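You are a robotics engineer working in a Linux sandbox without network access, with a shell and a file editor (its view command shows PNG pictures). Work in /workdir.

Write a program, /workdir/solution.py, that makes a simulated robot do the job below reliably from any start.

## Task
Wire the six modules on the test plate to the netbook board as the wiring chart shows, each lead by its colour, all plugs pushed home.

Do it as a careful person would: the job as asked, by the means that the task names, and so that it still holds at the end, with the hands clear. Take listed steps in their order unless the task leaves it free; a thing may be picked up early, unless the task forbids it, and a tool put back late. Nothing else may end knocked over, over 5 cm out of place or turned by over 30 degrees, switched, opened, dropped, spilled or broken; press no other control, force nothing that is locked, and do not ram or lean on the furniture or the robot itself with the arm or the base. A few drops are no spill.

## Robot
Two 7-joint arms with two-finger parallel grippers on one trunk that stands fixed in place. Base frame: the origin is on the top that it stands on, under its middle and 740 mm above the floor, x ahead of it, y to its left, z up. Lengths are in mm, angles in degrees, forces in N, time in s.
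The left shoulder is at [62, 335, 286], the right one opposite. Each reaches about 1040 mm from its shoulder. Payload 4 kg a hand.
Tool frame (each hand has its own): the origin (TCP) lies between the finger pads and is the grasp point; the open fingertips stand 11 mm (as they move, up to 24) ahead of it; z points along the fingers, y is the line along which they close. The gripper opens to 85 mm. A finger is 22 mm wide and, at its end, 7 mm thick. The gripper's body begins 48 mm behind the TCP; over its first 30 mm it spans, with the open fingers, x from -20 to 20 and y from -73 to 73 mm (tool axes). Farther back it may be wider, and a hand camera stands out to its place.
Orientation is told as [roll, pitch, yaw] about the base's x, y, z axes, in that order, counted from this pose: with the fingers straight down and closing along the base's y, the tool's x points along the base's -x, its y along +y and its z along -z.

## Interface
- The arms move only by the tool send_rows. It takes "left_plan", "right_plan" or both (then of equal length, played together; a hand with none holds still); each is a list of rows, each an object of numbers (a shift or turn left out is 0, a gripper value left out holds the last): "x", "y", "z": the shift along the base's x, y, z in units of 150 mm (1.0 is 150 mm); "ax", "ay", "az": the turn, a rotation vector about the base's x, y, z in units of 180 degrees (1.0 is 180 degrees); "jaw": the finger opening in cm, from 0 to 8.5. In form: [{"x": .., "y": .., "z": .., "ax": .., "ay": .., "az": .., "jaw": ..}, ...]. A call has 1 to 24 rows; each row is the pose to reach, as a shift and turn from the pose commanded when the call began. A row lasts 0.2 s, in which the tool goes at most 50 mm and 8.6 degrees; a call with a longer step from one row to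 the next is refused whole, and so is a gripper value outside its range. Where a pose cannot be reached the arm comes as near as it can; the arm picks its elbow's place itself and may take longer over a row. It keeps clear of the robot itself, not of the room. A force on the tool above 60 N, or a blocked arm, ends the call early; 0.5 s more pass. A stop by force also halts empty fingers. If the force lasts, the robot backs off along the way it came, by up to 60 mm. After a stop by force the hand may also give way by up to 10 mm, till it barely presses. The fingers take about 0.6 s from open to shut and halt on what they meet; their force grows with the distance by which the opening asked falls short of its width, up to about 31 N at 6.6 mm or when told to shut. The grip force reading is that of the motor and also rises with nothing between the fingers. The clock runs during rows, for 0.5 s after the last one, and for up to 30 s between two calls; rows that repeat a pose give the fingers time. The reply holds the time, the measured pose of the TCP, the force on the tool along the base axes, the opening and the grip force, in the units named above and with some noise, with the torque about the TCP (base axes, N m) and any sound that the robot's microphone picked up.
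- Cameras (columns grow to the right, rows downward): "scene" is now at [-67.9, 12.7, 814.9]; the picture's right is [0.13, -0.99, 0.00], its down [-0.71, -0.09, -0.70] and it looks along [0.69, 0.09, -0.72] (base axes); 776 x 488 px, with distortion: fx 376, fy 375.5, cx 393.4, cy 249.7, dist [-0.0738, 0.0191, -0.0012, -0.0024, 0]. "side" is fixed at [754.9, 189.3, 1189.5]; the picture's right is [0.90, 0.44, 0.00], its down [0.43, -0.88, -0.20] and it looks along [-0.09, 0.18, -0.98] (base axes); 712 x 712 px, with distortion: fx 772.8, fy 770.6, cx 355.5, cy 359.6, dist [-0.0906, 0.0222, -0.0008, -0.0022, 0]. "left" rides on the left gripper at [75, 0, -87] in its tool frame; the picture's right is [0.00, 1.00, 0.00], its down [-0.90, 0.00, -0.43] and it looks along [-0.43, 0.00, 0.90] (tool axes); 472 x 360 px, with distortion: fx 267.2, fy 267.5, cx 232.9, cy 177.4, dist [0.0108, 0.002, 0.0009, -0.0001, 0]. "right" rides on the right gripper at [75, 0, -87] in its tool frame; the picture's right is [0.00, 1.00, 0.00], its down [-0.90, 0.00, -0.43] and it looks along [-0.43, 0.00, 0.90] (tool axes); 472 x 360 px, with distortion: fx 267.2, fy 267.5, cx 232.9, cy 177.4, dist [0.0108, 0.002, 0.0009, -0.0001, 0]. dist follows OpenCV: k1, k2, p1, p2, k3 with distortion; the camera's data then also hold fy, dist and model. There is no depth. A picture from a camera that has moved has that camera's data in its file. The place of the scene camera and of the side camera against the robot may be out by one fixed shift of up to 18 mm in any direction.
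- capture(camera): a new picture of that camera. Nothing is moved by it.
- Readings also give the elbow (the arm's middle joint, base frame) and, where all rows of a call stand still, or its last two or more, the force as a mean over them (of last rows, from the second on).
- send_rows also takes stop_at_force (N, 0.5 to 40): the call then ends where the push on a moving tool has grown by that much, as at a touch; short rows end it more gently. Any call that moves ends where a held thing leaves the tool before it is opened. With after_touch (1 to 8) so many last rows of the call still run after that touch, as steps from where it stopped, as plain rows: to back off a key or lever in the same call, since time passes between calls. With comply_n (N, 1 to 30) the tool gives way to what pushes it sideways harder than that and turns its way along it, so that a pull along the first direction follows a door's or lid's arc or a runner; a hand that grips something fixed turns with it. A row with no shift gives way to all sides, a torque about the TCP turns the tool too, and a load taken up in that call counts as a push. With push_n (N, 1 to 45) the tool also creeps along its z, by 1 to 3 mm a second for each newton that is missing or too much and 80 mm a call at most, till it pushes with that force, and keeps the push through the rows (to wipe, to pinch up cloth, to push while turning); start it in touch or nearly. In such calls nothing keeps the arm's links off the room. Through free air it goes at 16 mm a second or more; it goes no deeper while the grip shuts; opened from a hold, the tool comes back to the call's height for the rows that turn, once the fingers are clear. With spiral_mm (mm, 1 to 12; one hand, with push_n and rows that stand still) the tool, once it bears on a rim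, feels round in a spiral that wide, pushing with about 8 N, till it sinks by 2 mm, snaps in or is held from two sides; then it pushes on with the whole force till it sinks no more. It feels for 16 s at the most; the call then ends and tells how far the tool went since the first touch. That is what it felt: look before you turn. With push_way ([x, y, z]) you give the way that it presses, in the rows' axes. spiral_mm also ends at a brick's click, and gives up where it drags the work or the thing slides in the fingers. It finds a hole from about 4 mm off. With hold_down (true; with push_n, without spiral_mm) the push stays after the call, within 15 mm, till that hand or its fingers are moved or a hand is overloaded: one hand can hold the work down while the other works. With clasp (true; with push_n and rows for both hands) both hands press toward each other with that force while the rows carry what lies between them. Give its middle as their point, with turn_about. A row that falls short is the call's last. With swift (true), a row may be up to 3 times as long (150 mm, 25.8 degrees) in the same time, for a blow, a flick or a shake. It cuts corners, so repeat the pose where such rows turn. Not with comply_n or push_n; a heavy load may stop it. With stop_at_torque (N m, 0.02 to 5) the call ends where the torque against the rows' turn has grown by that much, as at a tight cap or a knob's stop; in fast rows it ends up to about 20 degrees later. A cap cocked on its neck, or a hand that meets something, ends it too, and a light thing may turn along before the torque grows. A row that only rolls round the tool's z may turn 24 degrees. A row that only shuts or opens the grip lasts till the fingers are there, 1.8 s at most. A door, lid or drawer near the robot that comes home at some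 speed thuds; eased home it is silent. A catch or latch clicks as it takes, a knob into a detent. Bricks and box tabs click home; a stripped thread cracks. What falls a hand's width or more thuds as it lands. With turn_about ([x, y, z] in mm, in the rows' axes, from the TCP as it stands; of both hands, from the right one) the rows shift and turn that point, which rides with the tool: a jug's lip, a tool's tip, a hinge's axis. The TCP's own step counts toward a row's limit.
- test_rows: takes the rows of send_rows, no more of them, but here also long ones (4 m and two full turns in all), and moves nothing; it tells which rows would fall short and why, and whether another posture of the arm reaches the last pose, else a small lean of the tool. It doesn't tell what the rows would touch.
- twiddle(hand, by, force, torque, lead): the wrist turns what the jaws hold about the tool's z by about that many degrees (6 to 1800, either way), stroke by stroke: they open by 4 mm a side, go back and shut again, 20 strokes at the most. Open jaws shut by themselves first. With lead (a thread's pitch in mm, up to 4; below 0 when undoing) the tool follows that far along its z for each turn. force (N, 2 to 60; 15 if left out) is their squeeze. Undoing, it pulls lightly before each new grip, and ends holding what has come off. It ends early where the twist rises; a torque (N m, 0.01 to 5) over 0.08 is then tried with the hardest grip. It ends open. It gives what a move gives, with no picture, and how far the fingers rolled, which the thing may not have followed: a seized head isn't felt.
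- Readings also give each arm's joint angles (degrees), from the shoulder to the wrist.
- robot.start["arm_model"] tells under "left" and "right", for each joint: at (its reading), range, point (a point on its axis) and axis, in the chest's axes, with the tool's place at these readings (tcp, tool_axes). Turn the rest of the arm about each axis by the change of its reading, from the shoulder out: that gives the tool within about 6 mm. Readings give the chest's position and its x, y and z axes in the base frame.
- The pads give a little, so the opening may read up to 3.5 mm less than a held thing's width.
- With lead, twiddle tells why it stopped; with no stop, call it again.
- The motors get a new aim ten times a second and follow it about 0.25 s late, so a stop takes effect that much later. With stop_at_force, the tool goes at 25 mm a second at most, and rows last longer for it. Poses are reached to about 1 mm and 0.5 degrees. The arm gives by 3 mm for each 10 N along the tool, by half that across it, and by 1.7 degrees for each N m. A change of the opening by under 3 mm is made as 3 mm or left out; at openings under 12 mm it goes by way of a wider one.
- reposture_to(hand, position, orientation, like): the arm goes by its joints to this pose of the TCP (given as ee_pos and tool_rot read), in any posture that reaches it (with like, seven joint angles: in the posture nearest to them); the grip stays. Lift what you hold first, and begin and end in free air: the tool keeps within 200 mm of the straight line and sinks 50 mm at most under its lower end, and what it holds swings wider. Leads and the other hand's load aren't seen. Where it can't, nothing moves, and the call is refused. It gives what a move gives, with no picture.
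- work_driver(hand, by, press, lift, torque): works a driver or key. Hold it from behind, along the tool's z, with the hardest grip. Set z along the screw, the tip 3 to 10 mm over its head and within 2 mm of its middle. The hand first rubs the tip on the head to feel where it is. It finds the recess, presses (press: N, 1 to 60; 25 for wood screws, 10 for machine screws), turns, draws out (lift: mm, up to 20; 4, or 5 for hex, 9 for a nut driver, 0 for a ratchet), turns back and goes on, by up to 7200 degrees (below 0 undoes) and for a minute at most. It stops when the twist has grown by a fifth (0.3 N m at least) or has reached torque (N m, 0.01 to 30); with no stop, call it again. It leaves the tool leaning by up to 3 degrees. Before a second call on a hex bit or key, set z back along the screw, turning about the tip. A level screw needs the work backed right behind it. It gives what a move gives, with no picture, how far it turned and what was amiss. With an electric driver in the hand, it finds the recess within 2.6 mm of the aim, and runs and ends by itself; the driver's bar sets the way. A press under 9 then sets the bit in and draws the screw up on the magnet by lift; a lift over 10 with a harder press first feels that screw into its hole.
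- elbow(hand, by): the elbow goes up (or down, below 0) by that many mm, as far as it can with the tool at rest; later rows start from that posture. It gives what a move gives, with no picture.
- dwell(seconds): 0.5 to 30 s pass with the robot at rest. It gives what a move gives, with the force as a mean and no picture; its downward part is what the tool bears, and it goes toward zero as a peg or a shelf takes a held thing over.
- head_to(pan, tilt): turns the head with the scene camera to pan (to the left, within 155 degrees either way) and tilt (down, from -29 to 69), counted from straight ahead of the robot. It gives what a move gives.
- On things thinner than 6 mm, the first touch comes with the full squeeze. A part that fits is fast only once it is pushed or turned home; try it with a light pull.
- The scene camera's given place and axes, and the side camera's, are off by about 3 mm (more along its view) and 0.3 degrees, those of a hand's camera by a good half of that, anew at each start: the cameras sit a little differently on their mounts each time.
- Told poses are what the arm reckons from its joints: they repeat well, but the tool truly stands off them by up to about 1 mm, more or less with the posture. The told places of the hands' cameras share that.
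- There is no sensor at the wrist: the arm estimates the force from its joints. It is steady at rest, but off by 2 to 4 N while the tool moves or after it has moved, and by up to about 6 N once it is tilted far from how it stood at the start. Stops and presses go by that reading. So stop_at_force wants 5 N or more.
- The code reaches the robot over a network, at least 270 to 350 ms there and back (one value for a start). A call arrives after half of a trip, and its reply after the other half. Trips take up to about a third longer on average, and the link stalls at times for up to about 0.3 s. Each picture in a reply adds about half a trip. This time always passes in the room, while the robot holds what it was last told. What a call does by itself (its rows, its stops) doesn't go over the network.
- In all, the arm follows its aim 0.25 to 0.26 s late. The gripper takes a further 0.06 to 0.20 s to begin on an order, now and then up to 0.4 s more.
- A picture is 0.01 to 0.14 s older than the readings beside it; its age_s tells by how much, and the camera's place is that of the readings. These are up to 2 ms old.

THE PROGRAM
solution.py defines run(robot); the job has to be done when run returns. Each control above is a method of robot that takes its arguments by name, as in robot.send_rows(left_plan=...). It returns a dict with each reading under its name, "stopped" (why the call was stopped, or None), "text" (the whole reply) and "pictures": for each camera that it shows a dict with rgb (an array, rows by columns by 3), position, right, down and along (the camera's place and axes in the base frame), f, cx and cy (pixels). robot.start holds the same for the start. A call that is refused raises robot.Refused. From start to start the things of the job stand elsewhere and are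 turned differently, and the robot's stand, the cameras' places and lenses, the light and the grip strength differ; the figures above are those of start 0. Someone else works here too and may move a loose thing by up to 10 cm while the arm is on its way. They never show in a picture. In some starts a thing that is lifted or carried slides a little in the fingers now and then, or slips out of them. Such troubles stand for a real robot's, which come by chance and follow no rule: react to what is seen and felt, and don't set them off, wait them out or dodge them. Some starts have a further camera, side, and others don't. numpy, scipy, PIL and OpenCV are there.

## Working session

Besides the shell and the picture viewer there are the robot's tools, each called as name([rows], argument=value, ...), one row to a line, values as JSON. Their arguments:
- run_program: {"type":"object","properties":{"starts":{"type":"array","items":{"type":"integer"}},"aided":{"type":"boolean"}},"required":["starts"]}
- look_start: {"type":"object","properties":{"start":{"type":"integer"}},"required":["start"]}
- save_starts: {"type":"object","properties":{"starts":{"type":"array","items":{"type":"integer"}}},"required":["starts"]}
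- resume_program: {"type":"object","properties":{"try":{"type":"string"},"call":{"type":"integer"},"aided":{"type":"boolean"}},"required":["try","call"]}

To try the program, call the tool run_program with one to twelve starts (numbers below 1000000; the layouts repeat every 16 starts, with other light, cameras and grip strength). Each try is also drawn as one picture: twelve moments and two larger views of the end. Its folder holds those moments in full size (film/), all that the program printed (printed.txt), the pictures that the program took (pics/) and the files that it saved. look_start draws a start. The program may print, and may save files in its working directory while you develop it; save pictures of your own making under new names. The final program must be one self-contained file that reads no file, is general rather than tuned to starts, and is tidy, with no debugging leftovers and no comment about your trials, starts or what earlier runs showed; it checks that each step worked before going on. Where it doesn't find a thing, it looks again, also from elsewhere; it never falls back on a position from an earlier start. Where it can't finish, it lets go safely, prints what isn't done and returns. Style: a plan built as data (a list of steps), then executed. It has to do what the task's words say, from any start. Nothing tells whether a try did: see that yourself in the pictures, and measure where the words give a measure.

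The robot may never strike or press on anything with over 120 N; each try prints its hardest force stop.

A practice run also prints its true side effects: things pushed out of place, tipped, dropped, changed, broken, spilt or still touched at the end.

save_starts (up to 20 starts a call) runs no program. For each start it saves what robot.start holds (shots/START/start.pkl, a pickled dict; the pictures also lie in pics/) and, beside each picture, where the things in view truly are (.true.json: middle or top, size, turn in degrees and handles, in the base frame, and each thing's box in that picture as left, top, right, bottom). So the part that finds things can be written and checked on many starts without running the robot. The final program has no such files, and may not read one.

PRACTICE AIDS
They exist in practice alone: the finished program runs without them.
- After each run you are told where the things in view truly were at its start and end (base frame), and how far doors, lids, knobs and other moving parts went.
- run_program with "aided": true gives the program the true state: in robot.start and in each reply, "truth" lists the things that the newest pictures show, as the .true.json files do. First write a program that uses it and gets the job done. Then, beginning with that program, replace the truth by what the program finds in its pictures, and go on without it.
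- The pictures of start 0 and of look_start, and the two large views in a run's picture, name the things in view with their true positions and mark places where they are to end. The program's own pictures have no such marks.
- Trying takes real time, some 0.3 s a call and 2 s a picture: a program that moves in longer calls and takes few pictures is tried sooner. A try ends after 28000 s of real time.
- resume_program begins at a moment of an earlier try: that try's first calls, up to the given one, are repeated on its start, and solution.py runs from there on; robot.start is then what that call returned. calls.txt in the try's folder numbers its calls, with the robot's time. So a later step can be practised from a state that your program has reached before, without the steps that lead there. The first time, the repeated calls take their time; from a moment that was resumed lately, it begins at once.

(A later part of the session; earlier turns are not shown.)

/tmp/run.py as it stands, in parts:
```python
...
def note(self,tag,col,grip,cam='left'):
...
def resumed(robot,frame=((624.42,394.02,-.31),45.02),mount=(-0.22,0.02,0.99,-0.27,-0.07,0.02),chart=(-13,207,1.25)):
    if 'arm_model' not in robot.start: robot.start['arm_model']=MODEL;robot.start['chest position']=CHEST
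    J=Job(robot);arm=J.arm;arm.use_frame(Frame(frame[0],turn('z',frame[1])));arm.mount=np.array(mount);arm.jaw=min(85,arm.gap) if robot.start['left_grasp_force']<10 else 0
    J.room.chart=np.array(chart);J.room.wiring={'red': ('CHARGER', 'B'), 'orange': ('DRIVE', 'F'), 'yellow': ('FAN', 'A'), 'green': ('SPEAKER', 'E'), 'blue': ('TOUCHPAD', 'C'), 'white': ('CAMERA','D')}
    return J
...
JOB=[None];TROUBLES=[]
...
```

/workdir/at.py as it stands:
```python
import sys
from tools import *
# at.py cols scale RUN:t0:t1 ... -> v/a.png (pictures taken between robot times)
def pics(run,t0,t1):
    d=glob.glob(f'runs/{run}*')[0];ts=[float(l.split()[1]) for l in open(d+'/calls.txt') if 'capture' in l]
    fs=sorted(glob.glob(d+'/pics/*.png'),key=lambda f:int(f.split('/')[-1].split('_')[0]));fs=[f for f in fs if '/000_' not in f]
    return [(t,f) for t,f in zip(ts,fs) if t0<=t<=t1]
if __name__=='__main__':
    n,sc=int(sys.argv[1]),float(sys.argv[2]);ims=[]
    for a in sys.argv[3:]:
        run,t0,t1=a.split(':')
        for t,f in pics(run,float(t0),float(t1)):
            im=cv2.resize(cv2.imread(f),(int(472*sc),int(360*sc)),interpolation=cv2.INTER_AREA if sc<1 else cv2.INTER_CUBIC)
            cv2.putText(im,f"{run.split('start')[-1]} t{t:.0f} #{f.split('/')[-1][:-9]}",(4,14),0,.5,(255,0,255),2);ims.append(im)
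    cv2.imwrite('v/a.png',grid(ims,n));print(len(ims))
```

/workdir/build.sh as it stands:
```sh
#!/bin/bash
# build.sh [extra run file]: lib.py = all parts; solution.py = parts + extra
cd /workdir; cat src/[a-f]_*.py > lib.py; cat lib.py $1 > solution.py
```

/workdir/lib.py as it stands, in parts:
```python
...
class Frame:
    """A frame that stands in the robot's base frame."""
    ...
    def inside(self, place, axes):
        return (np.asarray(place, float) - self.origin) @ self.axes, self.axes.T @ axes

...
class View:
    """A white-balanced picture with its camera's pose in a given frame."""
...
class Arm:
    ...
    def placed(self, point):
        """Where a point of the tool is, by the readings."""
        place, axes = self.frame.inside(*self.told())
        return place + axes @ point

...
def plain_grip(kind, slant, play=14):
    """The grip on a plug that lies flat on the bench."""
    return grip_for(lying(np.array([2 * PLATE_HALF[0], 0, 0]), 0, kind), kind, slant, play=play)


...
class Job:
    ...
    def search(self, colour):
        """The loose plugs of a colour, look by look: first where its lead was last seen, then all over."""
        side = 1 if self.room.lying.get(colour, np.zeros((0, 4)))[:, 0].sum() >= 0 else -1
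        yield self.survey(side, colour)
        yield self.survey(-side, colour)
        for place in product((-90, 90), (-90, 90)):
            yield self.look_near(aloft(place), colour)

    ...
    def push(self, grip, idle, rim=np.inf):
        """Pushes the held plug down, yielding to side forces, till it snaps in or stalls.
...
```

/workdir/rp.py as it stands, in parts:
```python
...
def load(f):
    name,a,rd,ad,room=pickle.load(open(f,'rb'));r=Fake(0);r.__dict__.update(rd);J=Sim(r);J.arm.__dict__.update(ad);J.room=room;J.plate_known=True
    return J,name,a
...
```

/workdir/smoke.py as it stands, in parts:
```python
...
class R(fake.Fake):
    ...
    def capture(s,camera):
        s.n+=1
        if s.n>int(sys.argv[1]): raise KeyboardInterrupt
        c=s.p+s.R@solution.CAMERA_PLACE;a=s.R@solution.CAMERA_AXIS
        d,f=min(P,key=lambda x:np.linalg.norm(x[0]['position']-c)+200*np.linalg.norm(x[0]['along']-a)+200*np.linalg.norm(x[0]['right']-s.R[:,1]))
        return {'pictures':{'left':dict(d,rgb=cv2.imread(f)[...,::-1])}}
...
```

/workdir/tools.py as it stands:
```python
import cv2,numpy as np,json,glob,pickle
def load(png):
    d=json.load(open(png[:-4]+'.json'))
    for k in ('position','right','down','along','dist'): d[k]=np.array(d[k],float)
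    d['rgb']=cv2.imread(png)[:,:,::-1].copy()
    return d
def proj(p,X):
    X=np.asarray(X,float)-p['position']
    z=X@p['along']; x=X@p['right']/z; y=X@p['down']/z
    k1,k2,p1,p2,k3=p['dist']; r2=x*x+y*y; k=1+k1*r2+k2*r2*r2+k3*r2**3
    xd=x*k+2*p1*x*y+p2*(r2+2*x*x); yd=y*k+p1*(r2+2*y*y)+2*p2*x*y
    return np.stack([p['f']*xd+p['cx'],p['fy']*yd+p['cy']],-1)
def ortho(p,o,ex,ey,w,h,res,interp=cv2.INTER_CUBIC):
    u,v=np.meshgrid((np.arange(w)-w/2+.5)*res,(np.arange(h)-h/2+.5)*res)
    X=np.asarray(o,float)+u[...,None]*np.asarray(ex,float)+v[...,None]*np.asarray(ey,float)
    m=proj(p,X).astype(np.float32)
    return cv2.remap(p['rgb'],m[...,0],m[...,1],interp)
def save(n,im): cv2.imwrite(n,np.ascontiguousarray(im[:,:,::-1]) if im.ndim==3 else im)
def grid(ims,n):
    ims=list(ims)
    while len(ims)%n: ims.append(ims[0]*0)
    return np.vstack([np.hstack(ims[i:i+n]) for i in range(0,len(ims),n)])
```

```bash
cd /workdir && sed -n '/wire the green/,/TROUBLE 946/p' runs/035_start298/log.txt | grep -E "push|at " | cut -c1-220; python3 at.py 4 0.8 035_start298:625:1100
```

```text
   at picked 577.3 gap 11.2
   at picked 699.3 gap 10.8
   at hover 726.1 gap 10.8
   push -3.4/1 -1.0/1 1.4/0 2.9/3 3.7/7 4.2/9 5.0/12 5.1/16 5.0/20 5.0/25 5.0/28 5.0/33 5.1/36 5.2/41 [-1.  2. 41.] [-99.6   0.4] True False
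   push 6.7/8 7.1/12 7.7/15 8.7/18 8.7/23 13.4/18 [ 0. -1. 18.] [-100.6   -1. ] True True
   at picked 798.2 gap 11.2
   at hover 817.7 gap 10.8
   push -3.8/1 -0.9/1 1.4/2 1.6/6 1.6/9 1.6/11 1.6/16 [-1.  1. 16.] [-31.1 -57.8] False False
   push 1.6/8 1.6/11 1.6/14 [-1.  0. 14.] [-29.8 -59.2] False False
   push 1.1/10 1.0/13 1.0/15 [-0. -1. 15.] [-31.6 -57.3] False False
   push 2.2/8 2.1/11 2.2/16 [-1.  1. 16.] [-30.1 -60.3] False False
   push 0.8/10 0.8/14 0.8/16 [-1.  1. 16.] [-31.9 -55.1] False False
   push 10.6/3 13.9/3 13.9/5 14.0/10 14.0/13 13.9/16 13.9/19 14.0/24 13.9/27 14.0/31 14.0/34 13.9/37 14.6/40 [-1.  1. 40.] [-34.4 -67.7] True False
   push 4.2/11 4.2/14 4.2/18 4.2/20 4.3/26 4.3/28 4.3/32 4.4/35 5.9/38 10.1/35 16.7/29 16.9/34 16.9/38 [-0.  1. 38.] [-27.  -50.5] True False
   push 4.9/9 5.4/13 5.8/15 5.9/19 6.1/21 6.2/26 6.5/29 6.5/32 6.6/36 6.7/39 [-1.  1. 39.] [-29.1 -56.2] True False
Trying to wire the green lead: what was seen is not shaped like a plug
Trying to wire the green lead: what was seen is not shaped like a plug
   at picked 1344.4 gap 11.2
   at hover 1375.3 gap 11.2
   push -3.4/-1 -1.2/0 -0.2/3 0.7/6 1.6/7 2.6/9 3.0/12 3.2/14 3.9/17 4.4/18 8.2/16 [ 2. -1. 16.] [100.3 -72. ] True True
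   at picked 1427.5 gap 10.8
   at hover 1446.2 gap 10.8
   push -4.4/1 -1.9/1 0.6/1 1.6/5 2.6/7 3.5/9 3.9/11 4.5/14 5.2/17 8.7/15 [-0.  0. 15.] [32.  58.1] True True
   at picked 1520.4 gap 10.8
   at hover 1544.0 gap 10.8
   push -3.7/0 -1.6/1 0.8/1 2.2/4 2.9/7 3.4/8 3.8/10 5.2/12 5.6/16 6.1/19 6.5/21 6.6/23 10.8/20 [ 3. -1. 20.] [100.4  71.5] True True
   at picked 1591.7 gap 10.8
   at hover 1603.3 gap 10.8
   push -3.3/0 -1.0/0 1.3/2 2.3/4 3.4/7 3.9/10 5.0/12 5.3/16 5.8/19 6.3/21 10.2/21 [-1. -0. 21.] [-32.5  57.3] True True
16
```

View /workdir/v/a.png

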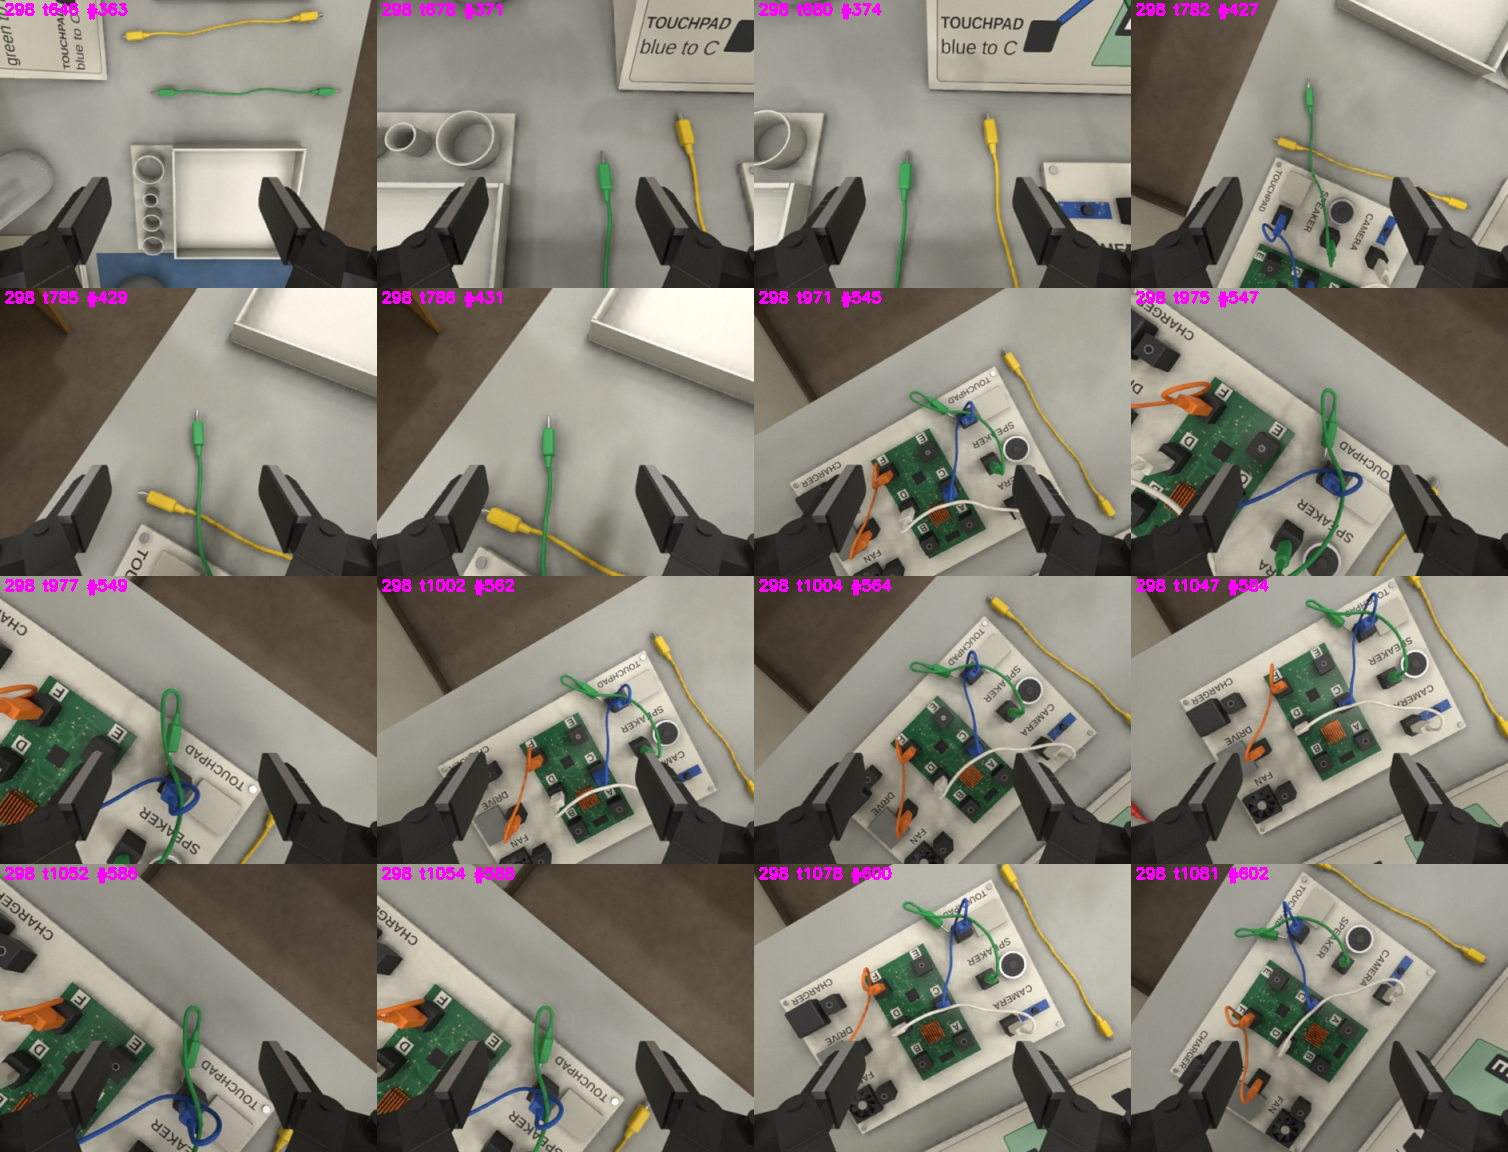

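```bash
cd /workdir && cat > lg.sh <<'E'
#!/bin/bash
# lg.sh RUN FROM TO : short log
sed -n "/$2/,/$3/p" runs/$1*/log.txt | grep -v "^Trying" | grep -v "^   at hover" | sed -e 's/^   push .* \(\S*\/\S* \S*\/\S*\) \[/   push ..\1 [/' | sed -e 's/ < wire < carry_out//' | cut -c1-210
E
chmod +x lg.sh; ./lg.sh 035_start306 "wire the blue" "wire the white" | head -48; echo; ./lg.sh 035_start299 "wire the yellow" "look the plugs"
```

```text
== wire the blue lead 240.7
   fit blue [226.5 -76.9   4. ] [-76.2   5.1   5.8] 0.039
   grip skew 0 slant 32
   at picked 282.5 gap 17.2
    Lay(entry=Entry(socket='C', heading=90), trail=65, overshoot=30)
   push ..-1.0/11 -1.0/15 [-1.  1. 15.] [-31.8  -0.3] False False
   push ..-0.9/10 -0.9/16 [-1.  2. 16.] [-30.   -1.3] False False
   push ..-0.7/10 -0.7/15 [-1.  0. 15.] [-33.1   1.1] False False
   push ..-0.7/14 -0.7/17 [-2.  1. 17.] [-29.2  -2.3] False False
   push ..-0.8/14 -0.8/17 [-1.  1. 17.] [-33.3   2.4] False False
   push ..-0.0/11 0.0/15 [-2.  1. 15.] [-30.   -4.4] False False
   push ..0.9/12 0.9/16 [-1. -0. 16.] [-32.6   3.9] False False
   push ..10.8/36 11.5/39 [-1.  1. 39.] [-31.5  -3.7] True False
   push ..12.3/36 12.9/40 [-1.  2. 40.] [-31.9   7.3] True False
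TROUBLE 422.7 check_hold < close_on < insert < seat_first < first_end < wire [-32. -19.  65.] 90 32 gap 0.0
TROUBLE 474.3 measure < first_end [-47.  79. 101.] 65 -42 gap 85.2
TROUBLE 527.8 measure < first_end [-81.  56. 101.] 88 -42 gap 85.2
   fit blue [ 58.4 213.6   4.3] [56.3  2.5  1. ] 0.039
   grip skew 0 slant 32
   at picked 625.9 gap 16.8
    Lay(entry=Entry(socket='C', heading=90), trail=65, overshoot=30)
   push ..8.9/11 10.4/12 [-1. -1. 12.] [-32.    0.7] True True
TROUBLE 707.7 measure < second_end [ 14. 171. 111.] 52 -25 gap 85.2
   lay anew
t=753.3 [-31.9 -18.7 103.5] h90 l32 e[ 0.1  0.  -0.2] f[ 4.  1. -1.] g16.8 q567[ 2 95 44] sw18  heard: pop
    Lay(entry=Entry(socket='C', heading=90), trail=50, overshoot=30)
   push ..6.7/10 9.1/10 [-1.  2. 10.] [-31.7   0.1] True True
TROUBLE 791.7 second_end [-32. -56. 119.] 90 32 gap 26.8
t=794.7 [-33.2 -69.6 163.6] h90 l32 e[0. 0. 0.] f[ 2.  0. -2.] g26.8 q567[  2 118  44] sw16  left hand out of reach, approached as far as the arm can: row 4 (row 4: joint 6 at its end (1 is at the shoulder); sh
t=796.2 [-34.2 -67.  182.8] h89 l31 e[0. 0. 0.] f[ 4.  1. -2.] g26.8 q567[  2 118  45] sw16  left hand out of reach, approached as far as the arm can: row 3 (row 3: joint 6 at its end (1 is at the shoulder); sh
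   fit blue [ 29.9 139.4   8.7] [-37.2   2.2  25.6] 0.038
   laid r 153.0 skew 0 slant 44 Entry(socket='TOUCHPAD', heading=270)
TROUBLE 835.9 check_hold < close_on < grasp < second_end [ 18. 148.  28.] 143 -44 gap 19.2
   fit blue [ 28.7 136.6   6.6] [-39.5  -1.4  16.4] 0.069
   laid r 150.0 skew -10 slant 50 Entry(socket='TOUCHPAD', heading=270)
TROUBLE 886.3 check_hold < close_on < grasp < second_end [ 19. 148.  27.] 130 -40 gap 9.2
   lay anew
t=934.1 [-31.7 -18.6 103.7] h90 l32 e[0.3 0.1 0. ] f[ 3. -1.  0.] g17.2 q567[ 2 95 44] sw18  heard: pop
   aside Pose(place=array([-148.34113311,  205.55273367,   25.2465914 ]), heading=240, lean=-58)
TROUBLE 963.4 second_end [-148.  206.   75.] 240 -58 gap 30.8
== wire the white lead 976.6
== wire the blue lead 1669.5
TROUBLE 1723.0 measure < first_end [-256.   47.   94.] 54 -25 gap 85.2
TROUBLE 1769.7 measure < first_end [-255.   71.  102.] 47 -25 gap 85.2
TROUBLE 1833.4 first_end [ 23.  37. 204.] 225 -20 gap 85.2
TROUBLE 1889.8 first_end [ 57.  24. 204.] 225 -20 gap 85.2
TROUBLE 1941.3 first_end [ 64.  61. 204.] 225 -20 gap 85.2
   fit blue [-142.5  210.4    9.1] [68.4 12.  -4. ] 0.031

== wire the yellow lead 994.3
   fit yellow [-195.6  173.3    6.7] [89.2 -0.1 -0.8] 0.084
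   grip skew 0 slant 32
   at picked 1047.6 gap 10.9
    Lay(entry=Entry(socket='FAN', heading=300), trail=0, overshoot=30)
   push ..7.8/14 10.0/15 [-1.  1. 15.] [99.2 72.1] True True
   fit yellow [254.2  21.1   7.5] [27.7  1.7 -2.5] 0.069
   laid r 162.0 skew 0 slant 44 Entry(socket='A', heading=240)
TROUBLE 1120.7 halt < go < go < close_on < grasp < second_end [242.  12.  28.] 207 -46 gap 11.2
   fit yellow [255.9  18.8   7.7] [26.9 -3.  -6.6] 0.054
   laid r 165.0 skew 0 slant 44 Entry(socket='A', heading=240)
TROUBLE 1163.5 halt < go < go < close_on < grasp < second_end [242.  11.  28.] 207 -46 gap 11.2
   lay anew
t=1209.7 [ 87.1  84.8 103.5] h315 l32 e[-0.3  0.3 -0.2] f[-1.  1. -2.] g11.2 q567[-80  27 -84] sw14  heard: pop
    Lay(entry=Entry(socket='FAN', heading=300), trail=335, overshoot=30)
   push ..9.1/13 11.2/15 [-1. -0. 15.] [99.6 71.4] True True
TROUBLE 1252.4 second_end [ 72. 120. 118.] 300 33 gap 20.7
   fit yellow [244.7 -33.1   8.3] [ 2.4 -3.5  3.5] 0.05
   laid r 179.0 skew 0 slant 44 Entry(socket='A', heading=240)
   at picked 1281.0 gap 11.2
   push ..6.9/17 10.9/15 [-2. -1. 15.] [-33.7  57.7] True True
== look the plugs over 1313.8
```

```bash
cd /workdir && python3 at.py 4 0.8 035_start306:300:640
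```

```text
18
```

View /workdir/v/a.png

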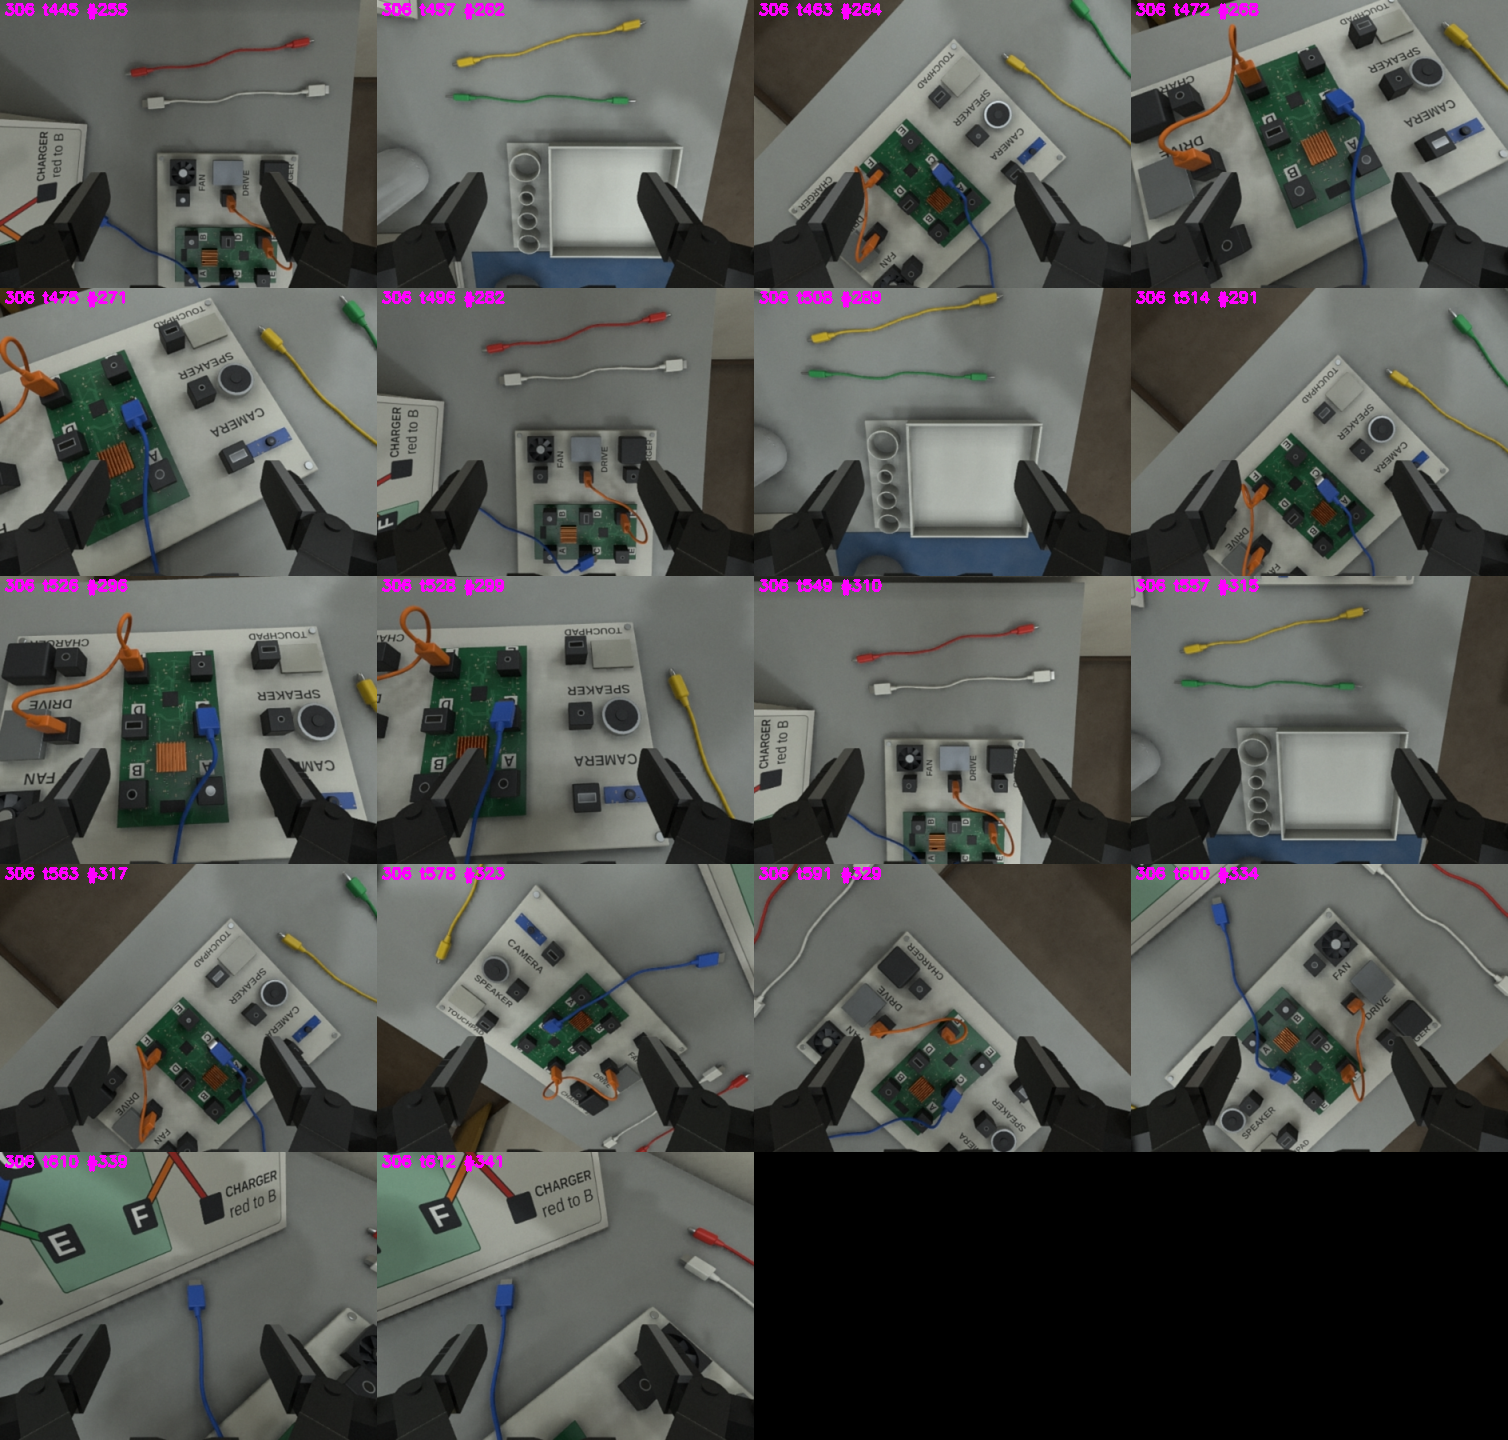

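```bash
cd /workdir && grep -E "at (hover|picked)" runs/035_start306/log.txt | head -6; awk '$2>270 && $2<330' runs/035_start306/calls.txt | cut -c1-70 | head -50 | column -c 200; sed -n '/^def resumed/,/return J/p' dev.py | head -3 | cut -c1-150; grep FRAME runs/035_start306/log.txt runs/035_start298/log.txt; cat e5.py | head -30
```

```text
   at picked 130.9 gap 16.8
   at hover 153.1 gap 16.8
   at picked 198.2 gap 17.2
   at hover 216.6 gap 17.2
   at picked 282.5 gap 17.2
   at hover 299.3 gap 16.8
def resumed(robot,frame=((624.42,394.02,-.31),45.02),mount=(-0.22,0.02,0.99,-0.27,-0.07,0.02),chart=(-13,207,1.25)):
    if 'arm_model' not in robot.start: robot.start['arm_model']=MODEL;robot.start['chest position']=CHEST
    J=Job(robot);arm=J.arm;arm.use_frame(Frame(frame[0],turn('z',frame[1])));arm.mount=np.array(mount);arm.jaw=min(85,arm.gap) if robot.start['left_gr
runs/035_start306/log.txt:FRAME [624.37 393.94  -0.7 ] [ 0.05  0.01 44.98] [ 0.57  0.78  1.82 -0.27  0.04 -0.02]
runs/035_start298/log.txt:FRAME [624.81 394.41  -1.35] [ 0.03  0.   45.06] [ 0.99 -1.61 -0.23 -0.02 -0.08  0.04]
def main(robot):
    d=pickle.load(open('/workdir/runs/032_start221/trouble_112.pkl','rb')) if False else pickle.loads(BLOB)
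    robot.start['arm_model']=d['model'];robot.start['chest position']=d['chest']
    J=Job(robot);a=J.arm;a.use_frame(Frame(*d['frame']));a.jaw=0;a.mount=d['mount'];J.room.__dict__.update(d['room']);J.plate_known=True;JOB[0]=J
    print(a.pose,np.degrees(a.angles).round(),a.reply['clock'])
    _rp=Arm.reposture
    def rp(self,angles):
        _rp(self,angles);print('  REP like',np.degrees(angles).round(),'got',np.round(self.reply['left_joint angles']),'sw',round(self.chain.swing(self.angles)),self.reply['clock'])
    Arm.reposture=rp
    _g=Arm.go
    def g(self,*p,**k):
        try: _g(self,*p,**k)
        finally: print('   q',np.round(self.reply['left_joint angles']))
    Arm.go=g
    _st=Arm.steer
    def st(self,poses,speed=200,jaw=None):
        print('PATH',[(p.place.round(),round(p.heading),round(p.lean)) for p in poses])
        for pose,po in self.foresee(self.pose,self.angles,between([self.pose,*poses],speed/5.01,min(speed/23,7.9))): print('  fs',pose.place.round(),round(pose.heading),round(pose.lean),None if po is None else (np.degrees(po.angles).round(),round(self.chain.swing(po.angles))))
        _st(self,poses,speed,jaw)
    Arm.steer=st
    t,ch=d['move'];J.carry(-110*way(-78.9),Pose(*t))bash: column: command not found
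```

```bash
cd /workdir && awk '$2>280 && $2<306' runs/035_start306/calls.txt | cut -c1-60 | paste - - - ; 
cat > e8.py <<'E'
def main(robot):
    J=resumed(robot,frame=((624.37,393.94,-.7),44.98),mount=(0.57,0.78,1.82,-0.27,0.04,-0.02));arm=J.arm;JOB[0]=J
    grip=plain_grip('flat',32)
    print('pose',arm.pose,'tip',arm.placed(grip.tip).round(1),grip.middle.round(1))
    J.note('now','blue',grip)
    d=robot.capture(camera='left')
    for t in d['truth']:
        if 'blue' in t['name']: print(t,arm.frame.inside(t['centre'],np.eye(3))[0].round(1))
    arm.sounds=''
    try: J.push(grip,arm.force)
    finally: J.note('touch','blue',grip)
    for cam in ('side','scene'):
        try: robot.capture(camera=cam)
        except Exception as e: print(e)
E
cat dev.py e8.py > /tmp/run.py; ./build.sh /tmp/run.py; python3 -c "import solution"
```

```text
130 280.3 s send_rows	131 282.5 s send_rows	132 284.1 s send_rows
133 291.0 s send_rows	134 293.1 s send_rows	135 297.5 s send_rows
136 299.3 s send_rows	137 300.6 s send_rows	138 301.8 s send_rows
139 303.1 s send_rows	140 304.3 s send_rows	141 305.5 s send_rows
```

resume_program(try="035_start306", call=136, aided=true)

```text
start 306: the program ran to its end; ended at 312 s after 13 calls; force stops 0; side effects: blue test lead a is still touched; picture: runs/036_start306/film.png
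truly, at the start (base frame, mm): white lead middle [817.0, 571.0, 2.0]; white plug middle [917.0, 486.0, 5.0], turned 50.0 degrees; white plug middle [716.0, 656.0, 5.0], turned 50.0 degrees; green lead middle [330.0, 245.0, 2.0]; green plug middle [423.0, 148.0, 6.0], turned 44.0 degrees; green plug middle [237.0, 341.0, 6.0], turned 43.0 degrees; blue lead middle [732.0, 568.0, 2.0]; blue plug middle [843.0, 497.0, 5.0], turned 58.0 degrees; blue plug middle [621.0, 638.0, 5.0], turned 58.0 degrees; yellow lead middle [395.0, 295.0, 2.0]; yellow plug middle [505.0, 222.0, 6.0], turned 57.0 degrees; yellow plug middle [284.0, 367.0, 6.0], turned 57.0 degrees; orange lead middle [406.0, 225.0, 2.0]; orange plug middle [514.0, 151.0, 5.0], turned 57.0 degrees; orange plug middle [303.0, 307.0, 5.0], turned 48.0 degrees; red lead middle [840.0, 633.0, 2.0]
truly, at the end (base frame, mm): white lead middle [817.0, 571.0, 2.0]; white plug middle [917.0, 486.0, 5.0], turned 50.0 degrees; white plug middle [716.0, 656.0, 5.0], turned 50.0 degrees; green lead middle [330.0, 245.0, 2.0]; green plug middle [423.0, 148.0, 6.0], turned 44.0 degrees; green plug middle [237.0, 341.0, 6.0], turned 43.0 degrees; blue lead middle [560.0, 439.0, 38.0]; blue plug middle [603.0, 370.0, 46.0], turned 45.0 degrees; blue plug middle [526.0, 552.0, 5.0], turned 6.0 degrees; yellow lead middle [395.0, 295.0, 2.0]; yellow plug middle [505.0, 222.0, 6.0], turned 57.0 degrees; yellow plug middle [284.0, 367.0, 6.0], turned 57.0 degrees; orange lead middle [699.0, 401.0, 58.0]; orange plug middle [688.0, 376.0, 38.0], turned -135.0 degrees; orange plug middle [695.0, 465.0, 38.0], turned 44.0 degrees; red lead middle [840.0, 633.0, 2.0]
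END 0
```

```bash
cd /workdir && cut -c1-330 runs/036_start306/log.txt; ls runs/036_start306/pics | head -20; python3 - <<'E'
import cv2,glob,numpy as np
fs=sorted(glob.glob('/workdir/runs/036_start306/pics/*left.png'))[-3:]
ims=[cv2.resize(cv2.imread(f)[130:330,135:335],None,fx=2.5,fy=2.5,interpolation=cv2.INTER_CUBIC) for f in fs]
cv2.imwrite('/workdir/v/a.png',np.hstack(ims))
E
```

```text
pose Pose(place=array([-31.96181149, -18.58685305,  80.2       ]), heading=np.float64(89.87269561819852), lean=np.float64(31.80006731305265)) tip [-32.    0.   41.5] [-7.1 -0.  24.1]
   at now 299.3 gap 16.8
   NOTE now [1.2 0.8 1.3] tilt 9 yaw 0
{'name': 'blue lead', 'centre': [560.0, 435.0, 44.0], 'corners': [[531.0, 521.0, 5.0], [599.0, 373.0, 85.0], [600.0, 373.0, 81.0], [531.0, 521.0, 5.0]], 'top_z': 97.0} [-16.5  74.5  44.7]
{'name': 'blue plug', 'centre': [602.0, 370.0, 56.0], 'size': [17.0, 9.0, 35.0], 'yaw': 45.0, 'tilt': 9, 'foot_top_z': [39.0, 74.0]} [-32.7  -1.1  56.7]
{'name': 'blue plug', 'centre': [528.0, 545.0, 5.0], 'size': [17.0, 9.0, 35.0], 'yaw': 5.0, 'tilt': 90, 'foot_top_z': [0.0, 9.0]} [ 38.6 175.    5.7]
t=301.6 [-32.  -18.9  77.3] h90 l32 e[ 0.  -0.3 -0.4] f[ 2. -2. -1.] g16.8 q567[-22  95  56] sw46 
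t=302.9 [-32.3 -18.8  75.3] h90 l32 e[-0.4 -0.2  0.1] f[ 3.  2. -0.] g16.8 q567[-22  95  56] sw46 
t=304.1 [-31.7 -18.9  72.8] h90 l32 e[ 0.2 -0.4  0.1] f[3. 0. 1.] g16.8 q567[-22  94  56] sw46 
t=305.4 [-31.7 -18.2  69.9] h90 l32 e[ 0.2  0.4 -0.3] f[ 2. -0.  0.] g16.8 q567[-22  94  56] sw46 
t=306.6 [-31.7 -18.4  69.9] h90 l32 e[0.3 0.1 2.2] f[ 1. -1.  4.] g16.8 q567[-22  94  56] sw46 
t=307.8 [-32.  -18.6  69.9] h90 l32 e[ 1.4 -0.5  4.7] f[ 3. -1.  8.] g16.8 q567[-22  94  55] sw46 
t=309.1 [-32.  -18.6  69.9] h90 l32 e[ 1.8 -1.   7.2] f[ 3. -1. 11.] g16.8 q567[-22  94  55] sw46 
t=310.3 [-32.  -18.7  69.8] h90 l32 e[ 2.3 -1.2  9.6] f[ 2. -1. 16.] g16.8 q567[-22  94  55] sw46 
   push -3.7/1 -0.8/0 -0.8/4 -0.9/8 -0.8/11 -0.8/16 [-2.  1. 16.] [-31.7   0.2] False False
   at touch 310.3 gap 16.8
   NOTE touch [1.9 0.2 2. ] tilt 8 yaw 0
166_left.json
166_left.png
167_left.json
167_left.png
177_left.json
177_left.png
178_side.json
178_side.png
179_scene.json
179_scene.png
```

View /workdir/v/a.png

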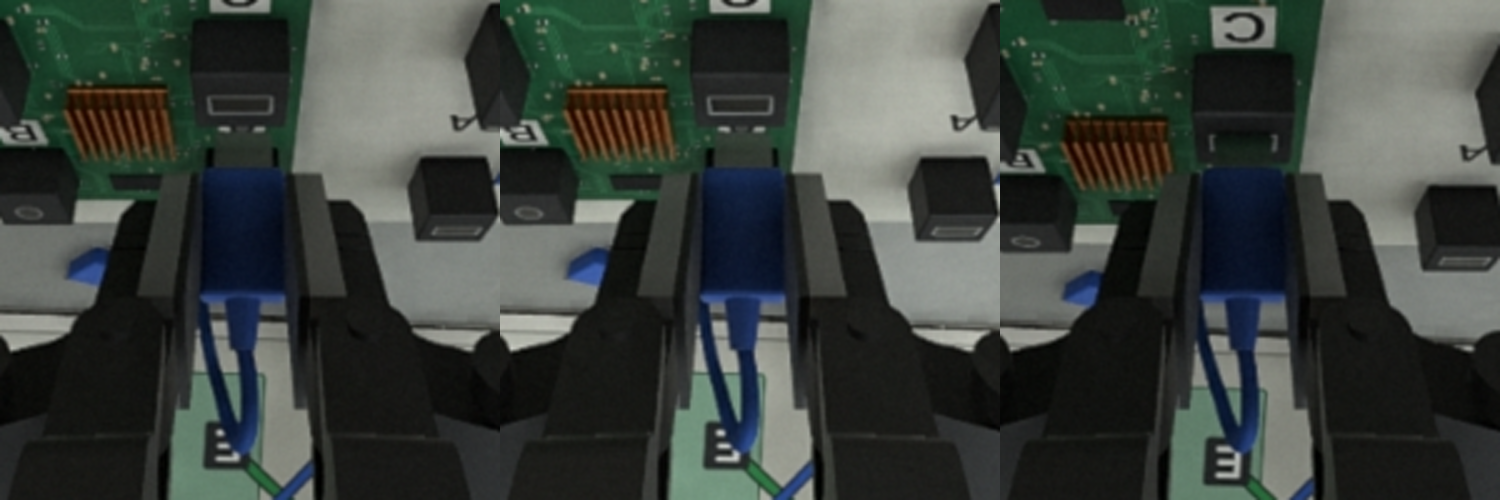

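```bash
cd /workdir
python3 - <<'E'
import pickle,numpy as np,glob,re,collections
d=pickle.load(open('/workdir/runs/035_start299/trouble_1121.pkl','rb'));print(d['reply']['text'][:900]);print(d['aim'][0])
C=collections.Counter()
for f in sorted(glob.glob('/workdir/runs/03[025]_*/log.txt')):
    L=open(f).read().split('\n');i=0;n=0;col=''
    while i<len(L):
        if L[i].startswith('== wire'): col=L[i].split()[3]
        if L[i].startswith('   push'):
            seq=[]
            while L[i].startswith(('   push','t=')):
                if L[i].startswith('   push'): seq.append(''.join(x[0] for x in L[i].split()[-2:]))
                i+=1
            C[len(seq),seq[-1]]+=1
            if len(seq)>2 or seq[-1]!='TT': print(f[14:27],col,' '.join(seq))
        i+=1
print(sorted(C.items()))
E
```

```text
clock: 1120.7
left_ee_pos: [788.6, 572.9, 27.7]
left_tool_rot: [0.6, 46.4, -107.3]
left_wrist_force: [-2.1, -1.6, 8.7]
left_mean force: [-2.61, -2.05, 8.57]
left_moment: [0.63, -0.03, -0.26]
left_finger_gap: 11.2
left_grasp_force: 41.0
left_joint angles: [17.3, 81.2, 59.7, 53.9, -19.1, 43.4, -68.2]
left_elbow: [460.3, 214.1, 344.7]
right_ee_pos: [499.6, -336.3, 244.1]
right_tool_rot: [0.1, -0.1, 0.0]
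right_wrist_force: [-1.1, -1.3, -0.3]
right_mean force: [-1.05, -1.35, -0.33]
right_moment: [0.15, -0.2, -0.12]
right_finger_gap: 85.3
right_grasp_force: 0.1
right_joint angles: [41.6, 32.1, 67.5, 93.9, -30.7, 74.9, -148.9]
right_elbow: [236.9, -185.0, 638.9]
left joints allow a turn about the tool's z of: [280.0, -120.0]
chest position: [-0.1, -0.1, 285.6]
chest axes: [[1.0, 0.0, 0.0003], [0.0, 1.0, 0.0002], [-0.0003, -0.0002, 1.0]]
head pan, tilt: [17.7, 56.6]
[788.6 572.9  27.7]
030_start106/  FF FF FF TT
032_start216/ orange FF FF FF FF TT
032_start216/ orange FF FF FF FF TT
032_start220/ orange FF FF TT
032_start221/ blue FF FF FF FF TF
032_start221/ blue FF FF TT
032_start221/ blue TF
032_start221/ blue FF FF FF TT
035_start298/ blue FF FF FF FF FF TF TF TF
035_start299/ blue FF FF FF TT
035_start300/ blue TF
035_start303/ orange FF FF TT
035_start304/ orange FF FF FF FF FF TT
035_start306/ orange FF FF FF FF FF FF FF TF TF
035_start306/ blue FF FF FF FF FF TT
035_start308/ orange FF FF FF FF FF FF TF TT
[((1, 'TF'), 2), ((1, 'TT'), 419), ((2, 'TT'), 15), ((3, 'TT'), 3), ((4, 'TT'), 3), ((5, 'TF'), 1), ((5, 'TT'), 2), ((6, 'TT'), 2), ((8, 'TF'), 1), ((8, 'TT'), 1), ((9, 'TF'), 1)]
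```

```bash
cd /workdir && python3 - <<'E'
import pickle,numpy as np
for t in (1121,1164):
  try: d=pickle.load(open(f'/workdir/runs/035_start299/trouble_{t}.pkl','rb'))
  except Exception as e: d=pickle.load(open(f'/workdir/runs/035_start299/trouble_{t-1}.pkl','rb'))
  print(d['move'][0],d['pose'],d['reply']['left_wrist_force'],d['reply']['left_moment'],d['reply']['left_joint angles'],d['frame'][0],d['room']['chart'])
E
awk '$2>1100 && $2<1125' runs/035_start299/calls.txt | paste - - - -; grep -c . runs/035_start299/log.txt; cat runs/035_start299/printed.txt | cut -c1-300 | head; python3 at.py 4 0.8 035_start299:1095:1160
```

```text
(array([240.53922827,  13.90251941,  55.78453869]), np.float64(207.69880374201176), -46) (array([241.69159231,  11.84010074,  28.33207971]), np.float64(207.49974499405744), np.float64(-46.25830838677114)) [-2.1, -1.6, 8.7] [0.63, -0.03, -0.26] [17.3, 81.2, 59.7, 53.9, -19.1, 43.4, -68.2] [625.37853675 394.35298222  -1.23850197] [ 64.5  199.    -4.25]
(array([242.14858212,  11.82788244,  55.78453869]), np.float64(206.85037208604638), -46) (array([242.47396744,  10.78268374,  28.43086467]), np.float64(206.5432798966978), np.float64(-46.45656960278851)) [-3.4, -3.0, 13.0] [0.42, 0.33, -0.01] [17.2, 80.8, 58.6, 54.4, -17.6, 42.1, -68.2] [625.37853675 394.35298222  -1.23850197] [ 64.5  199.    -4.25]
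509 1102.7 s send_rows	510 1103.1 s capture	511 1105.8 s send_rows	512 1106.2 s capture
513 1107.8 s send_rows	514 1108.2 s capture	515 1111.2 s send_rows	516 1112.7 s send_rows
517 1114.2 s send_rows	518 1115.7 s send_rows	519 1117.2 s send_rows	520 1118.6 s send_rows
521 1120.7 s send_rows	522 1122.0 s send_rows	523 1123.2 s send_rows	
98
END 12 1121:the arm fell short | 1164:the arm fell short | 1252:the free end had to be laid out anew
6
```

View /workdir/v/a.png

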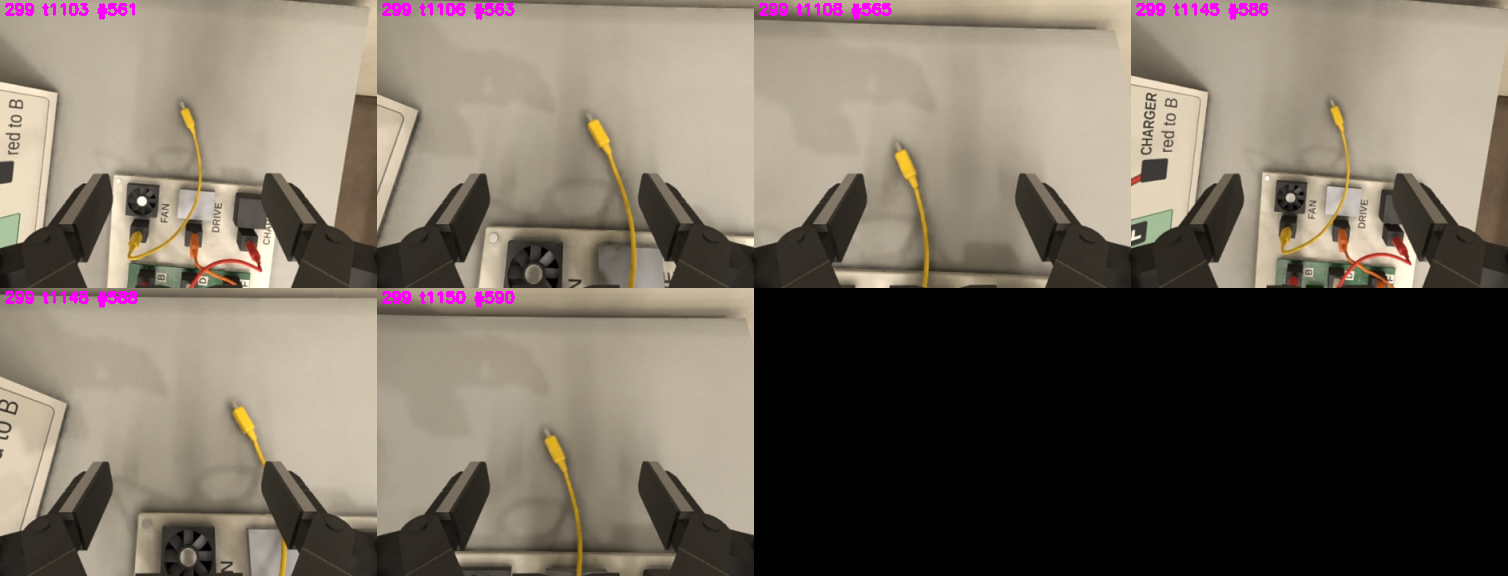

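```bash
cd /workdir && cat off.py; cat > bare_ds.py <<'E'
from lib import *
import glob,json,re,pickle
from at import pics
def view(f,frame,mount):
    j=json.load(open(f[:-4]+'.json'));j['rgb']=cv2.imread(f)[...,::-1].copy();return View(j,frame,mount)
def runs(pat='03[025]'):
  for d in sorted(glob.glob(f'runs/{pat}_*')):
    L=open(d+'/log.txt').read();m=re.search(r'FRAME \[(.*?)\] \[(.*?)\] \[(.*?)\]',L);o,e,mo=[np.array(x.split(),float) for x in m.groups()]
    yield d[5:],L,Frame(o,Rotation.from_euler('xyz',e,degrees=True).as_matrix()),mo
if __name__=='__main__':
  out=[]
  for r,L,fr,mo in runs():
    t=lambda w:[float(x) for x in re.findall('== '+w+r' ([\d.]+)',L)]
    if not t('measure the sockets'): continue
    for tt,f in pics(r,t('measure the sockets')[0],(t('look the bench over') or [t('measure the sockets')[0]+26])[0]): out.append((r,'cal',f,fr.origin,fr.axes,mo))
    for t0 in t('look the plugs over')[:1]:
        for tt,f in pics(r,t0,t0+12)[:2]: out.append((r,'end',f,fr.origin,fr.axes,mo))
  pickle.dump(out,open('bare.pkl','wb'));print(len(out),sum(o[1]=='end' for o in out))
E
./build.sh /dev/null; python3 bare_ds.py
```

```text
# offline loader: views of a run in that run's frame
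import glob,json,re,cv2,numpy as np
from lib import *
np.set_printoptions(suppress=True)
def run_frame(run):
    l=[x for x in open(f'runs/{run}/log.txt') if x.startswith('FRAME')][0]
    v=[float(x) for x in re.findall(r'-?\d+\.?\d*',l)]
    return Frame(v[:3],Rotation.from_euler('xyz',v[3:6],degrees=True).as_matrix()),np.array(v[6:12])
def view(run,i,fr=None):
    f=f'runs/{run}/pics/{i:03d}_left';d=json.load(open(f+'.json'));d['rgb']=cv2.imread(f+'.png')[...,::-1]
    return View(d,*(fr or run_frame(run)))
241 61
```

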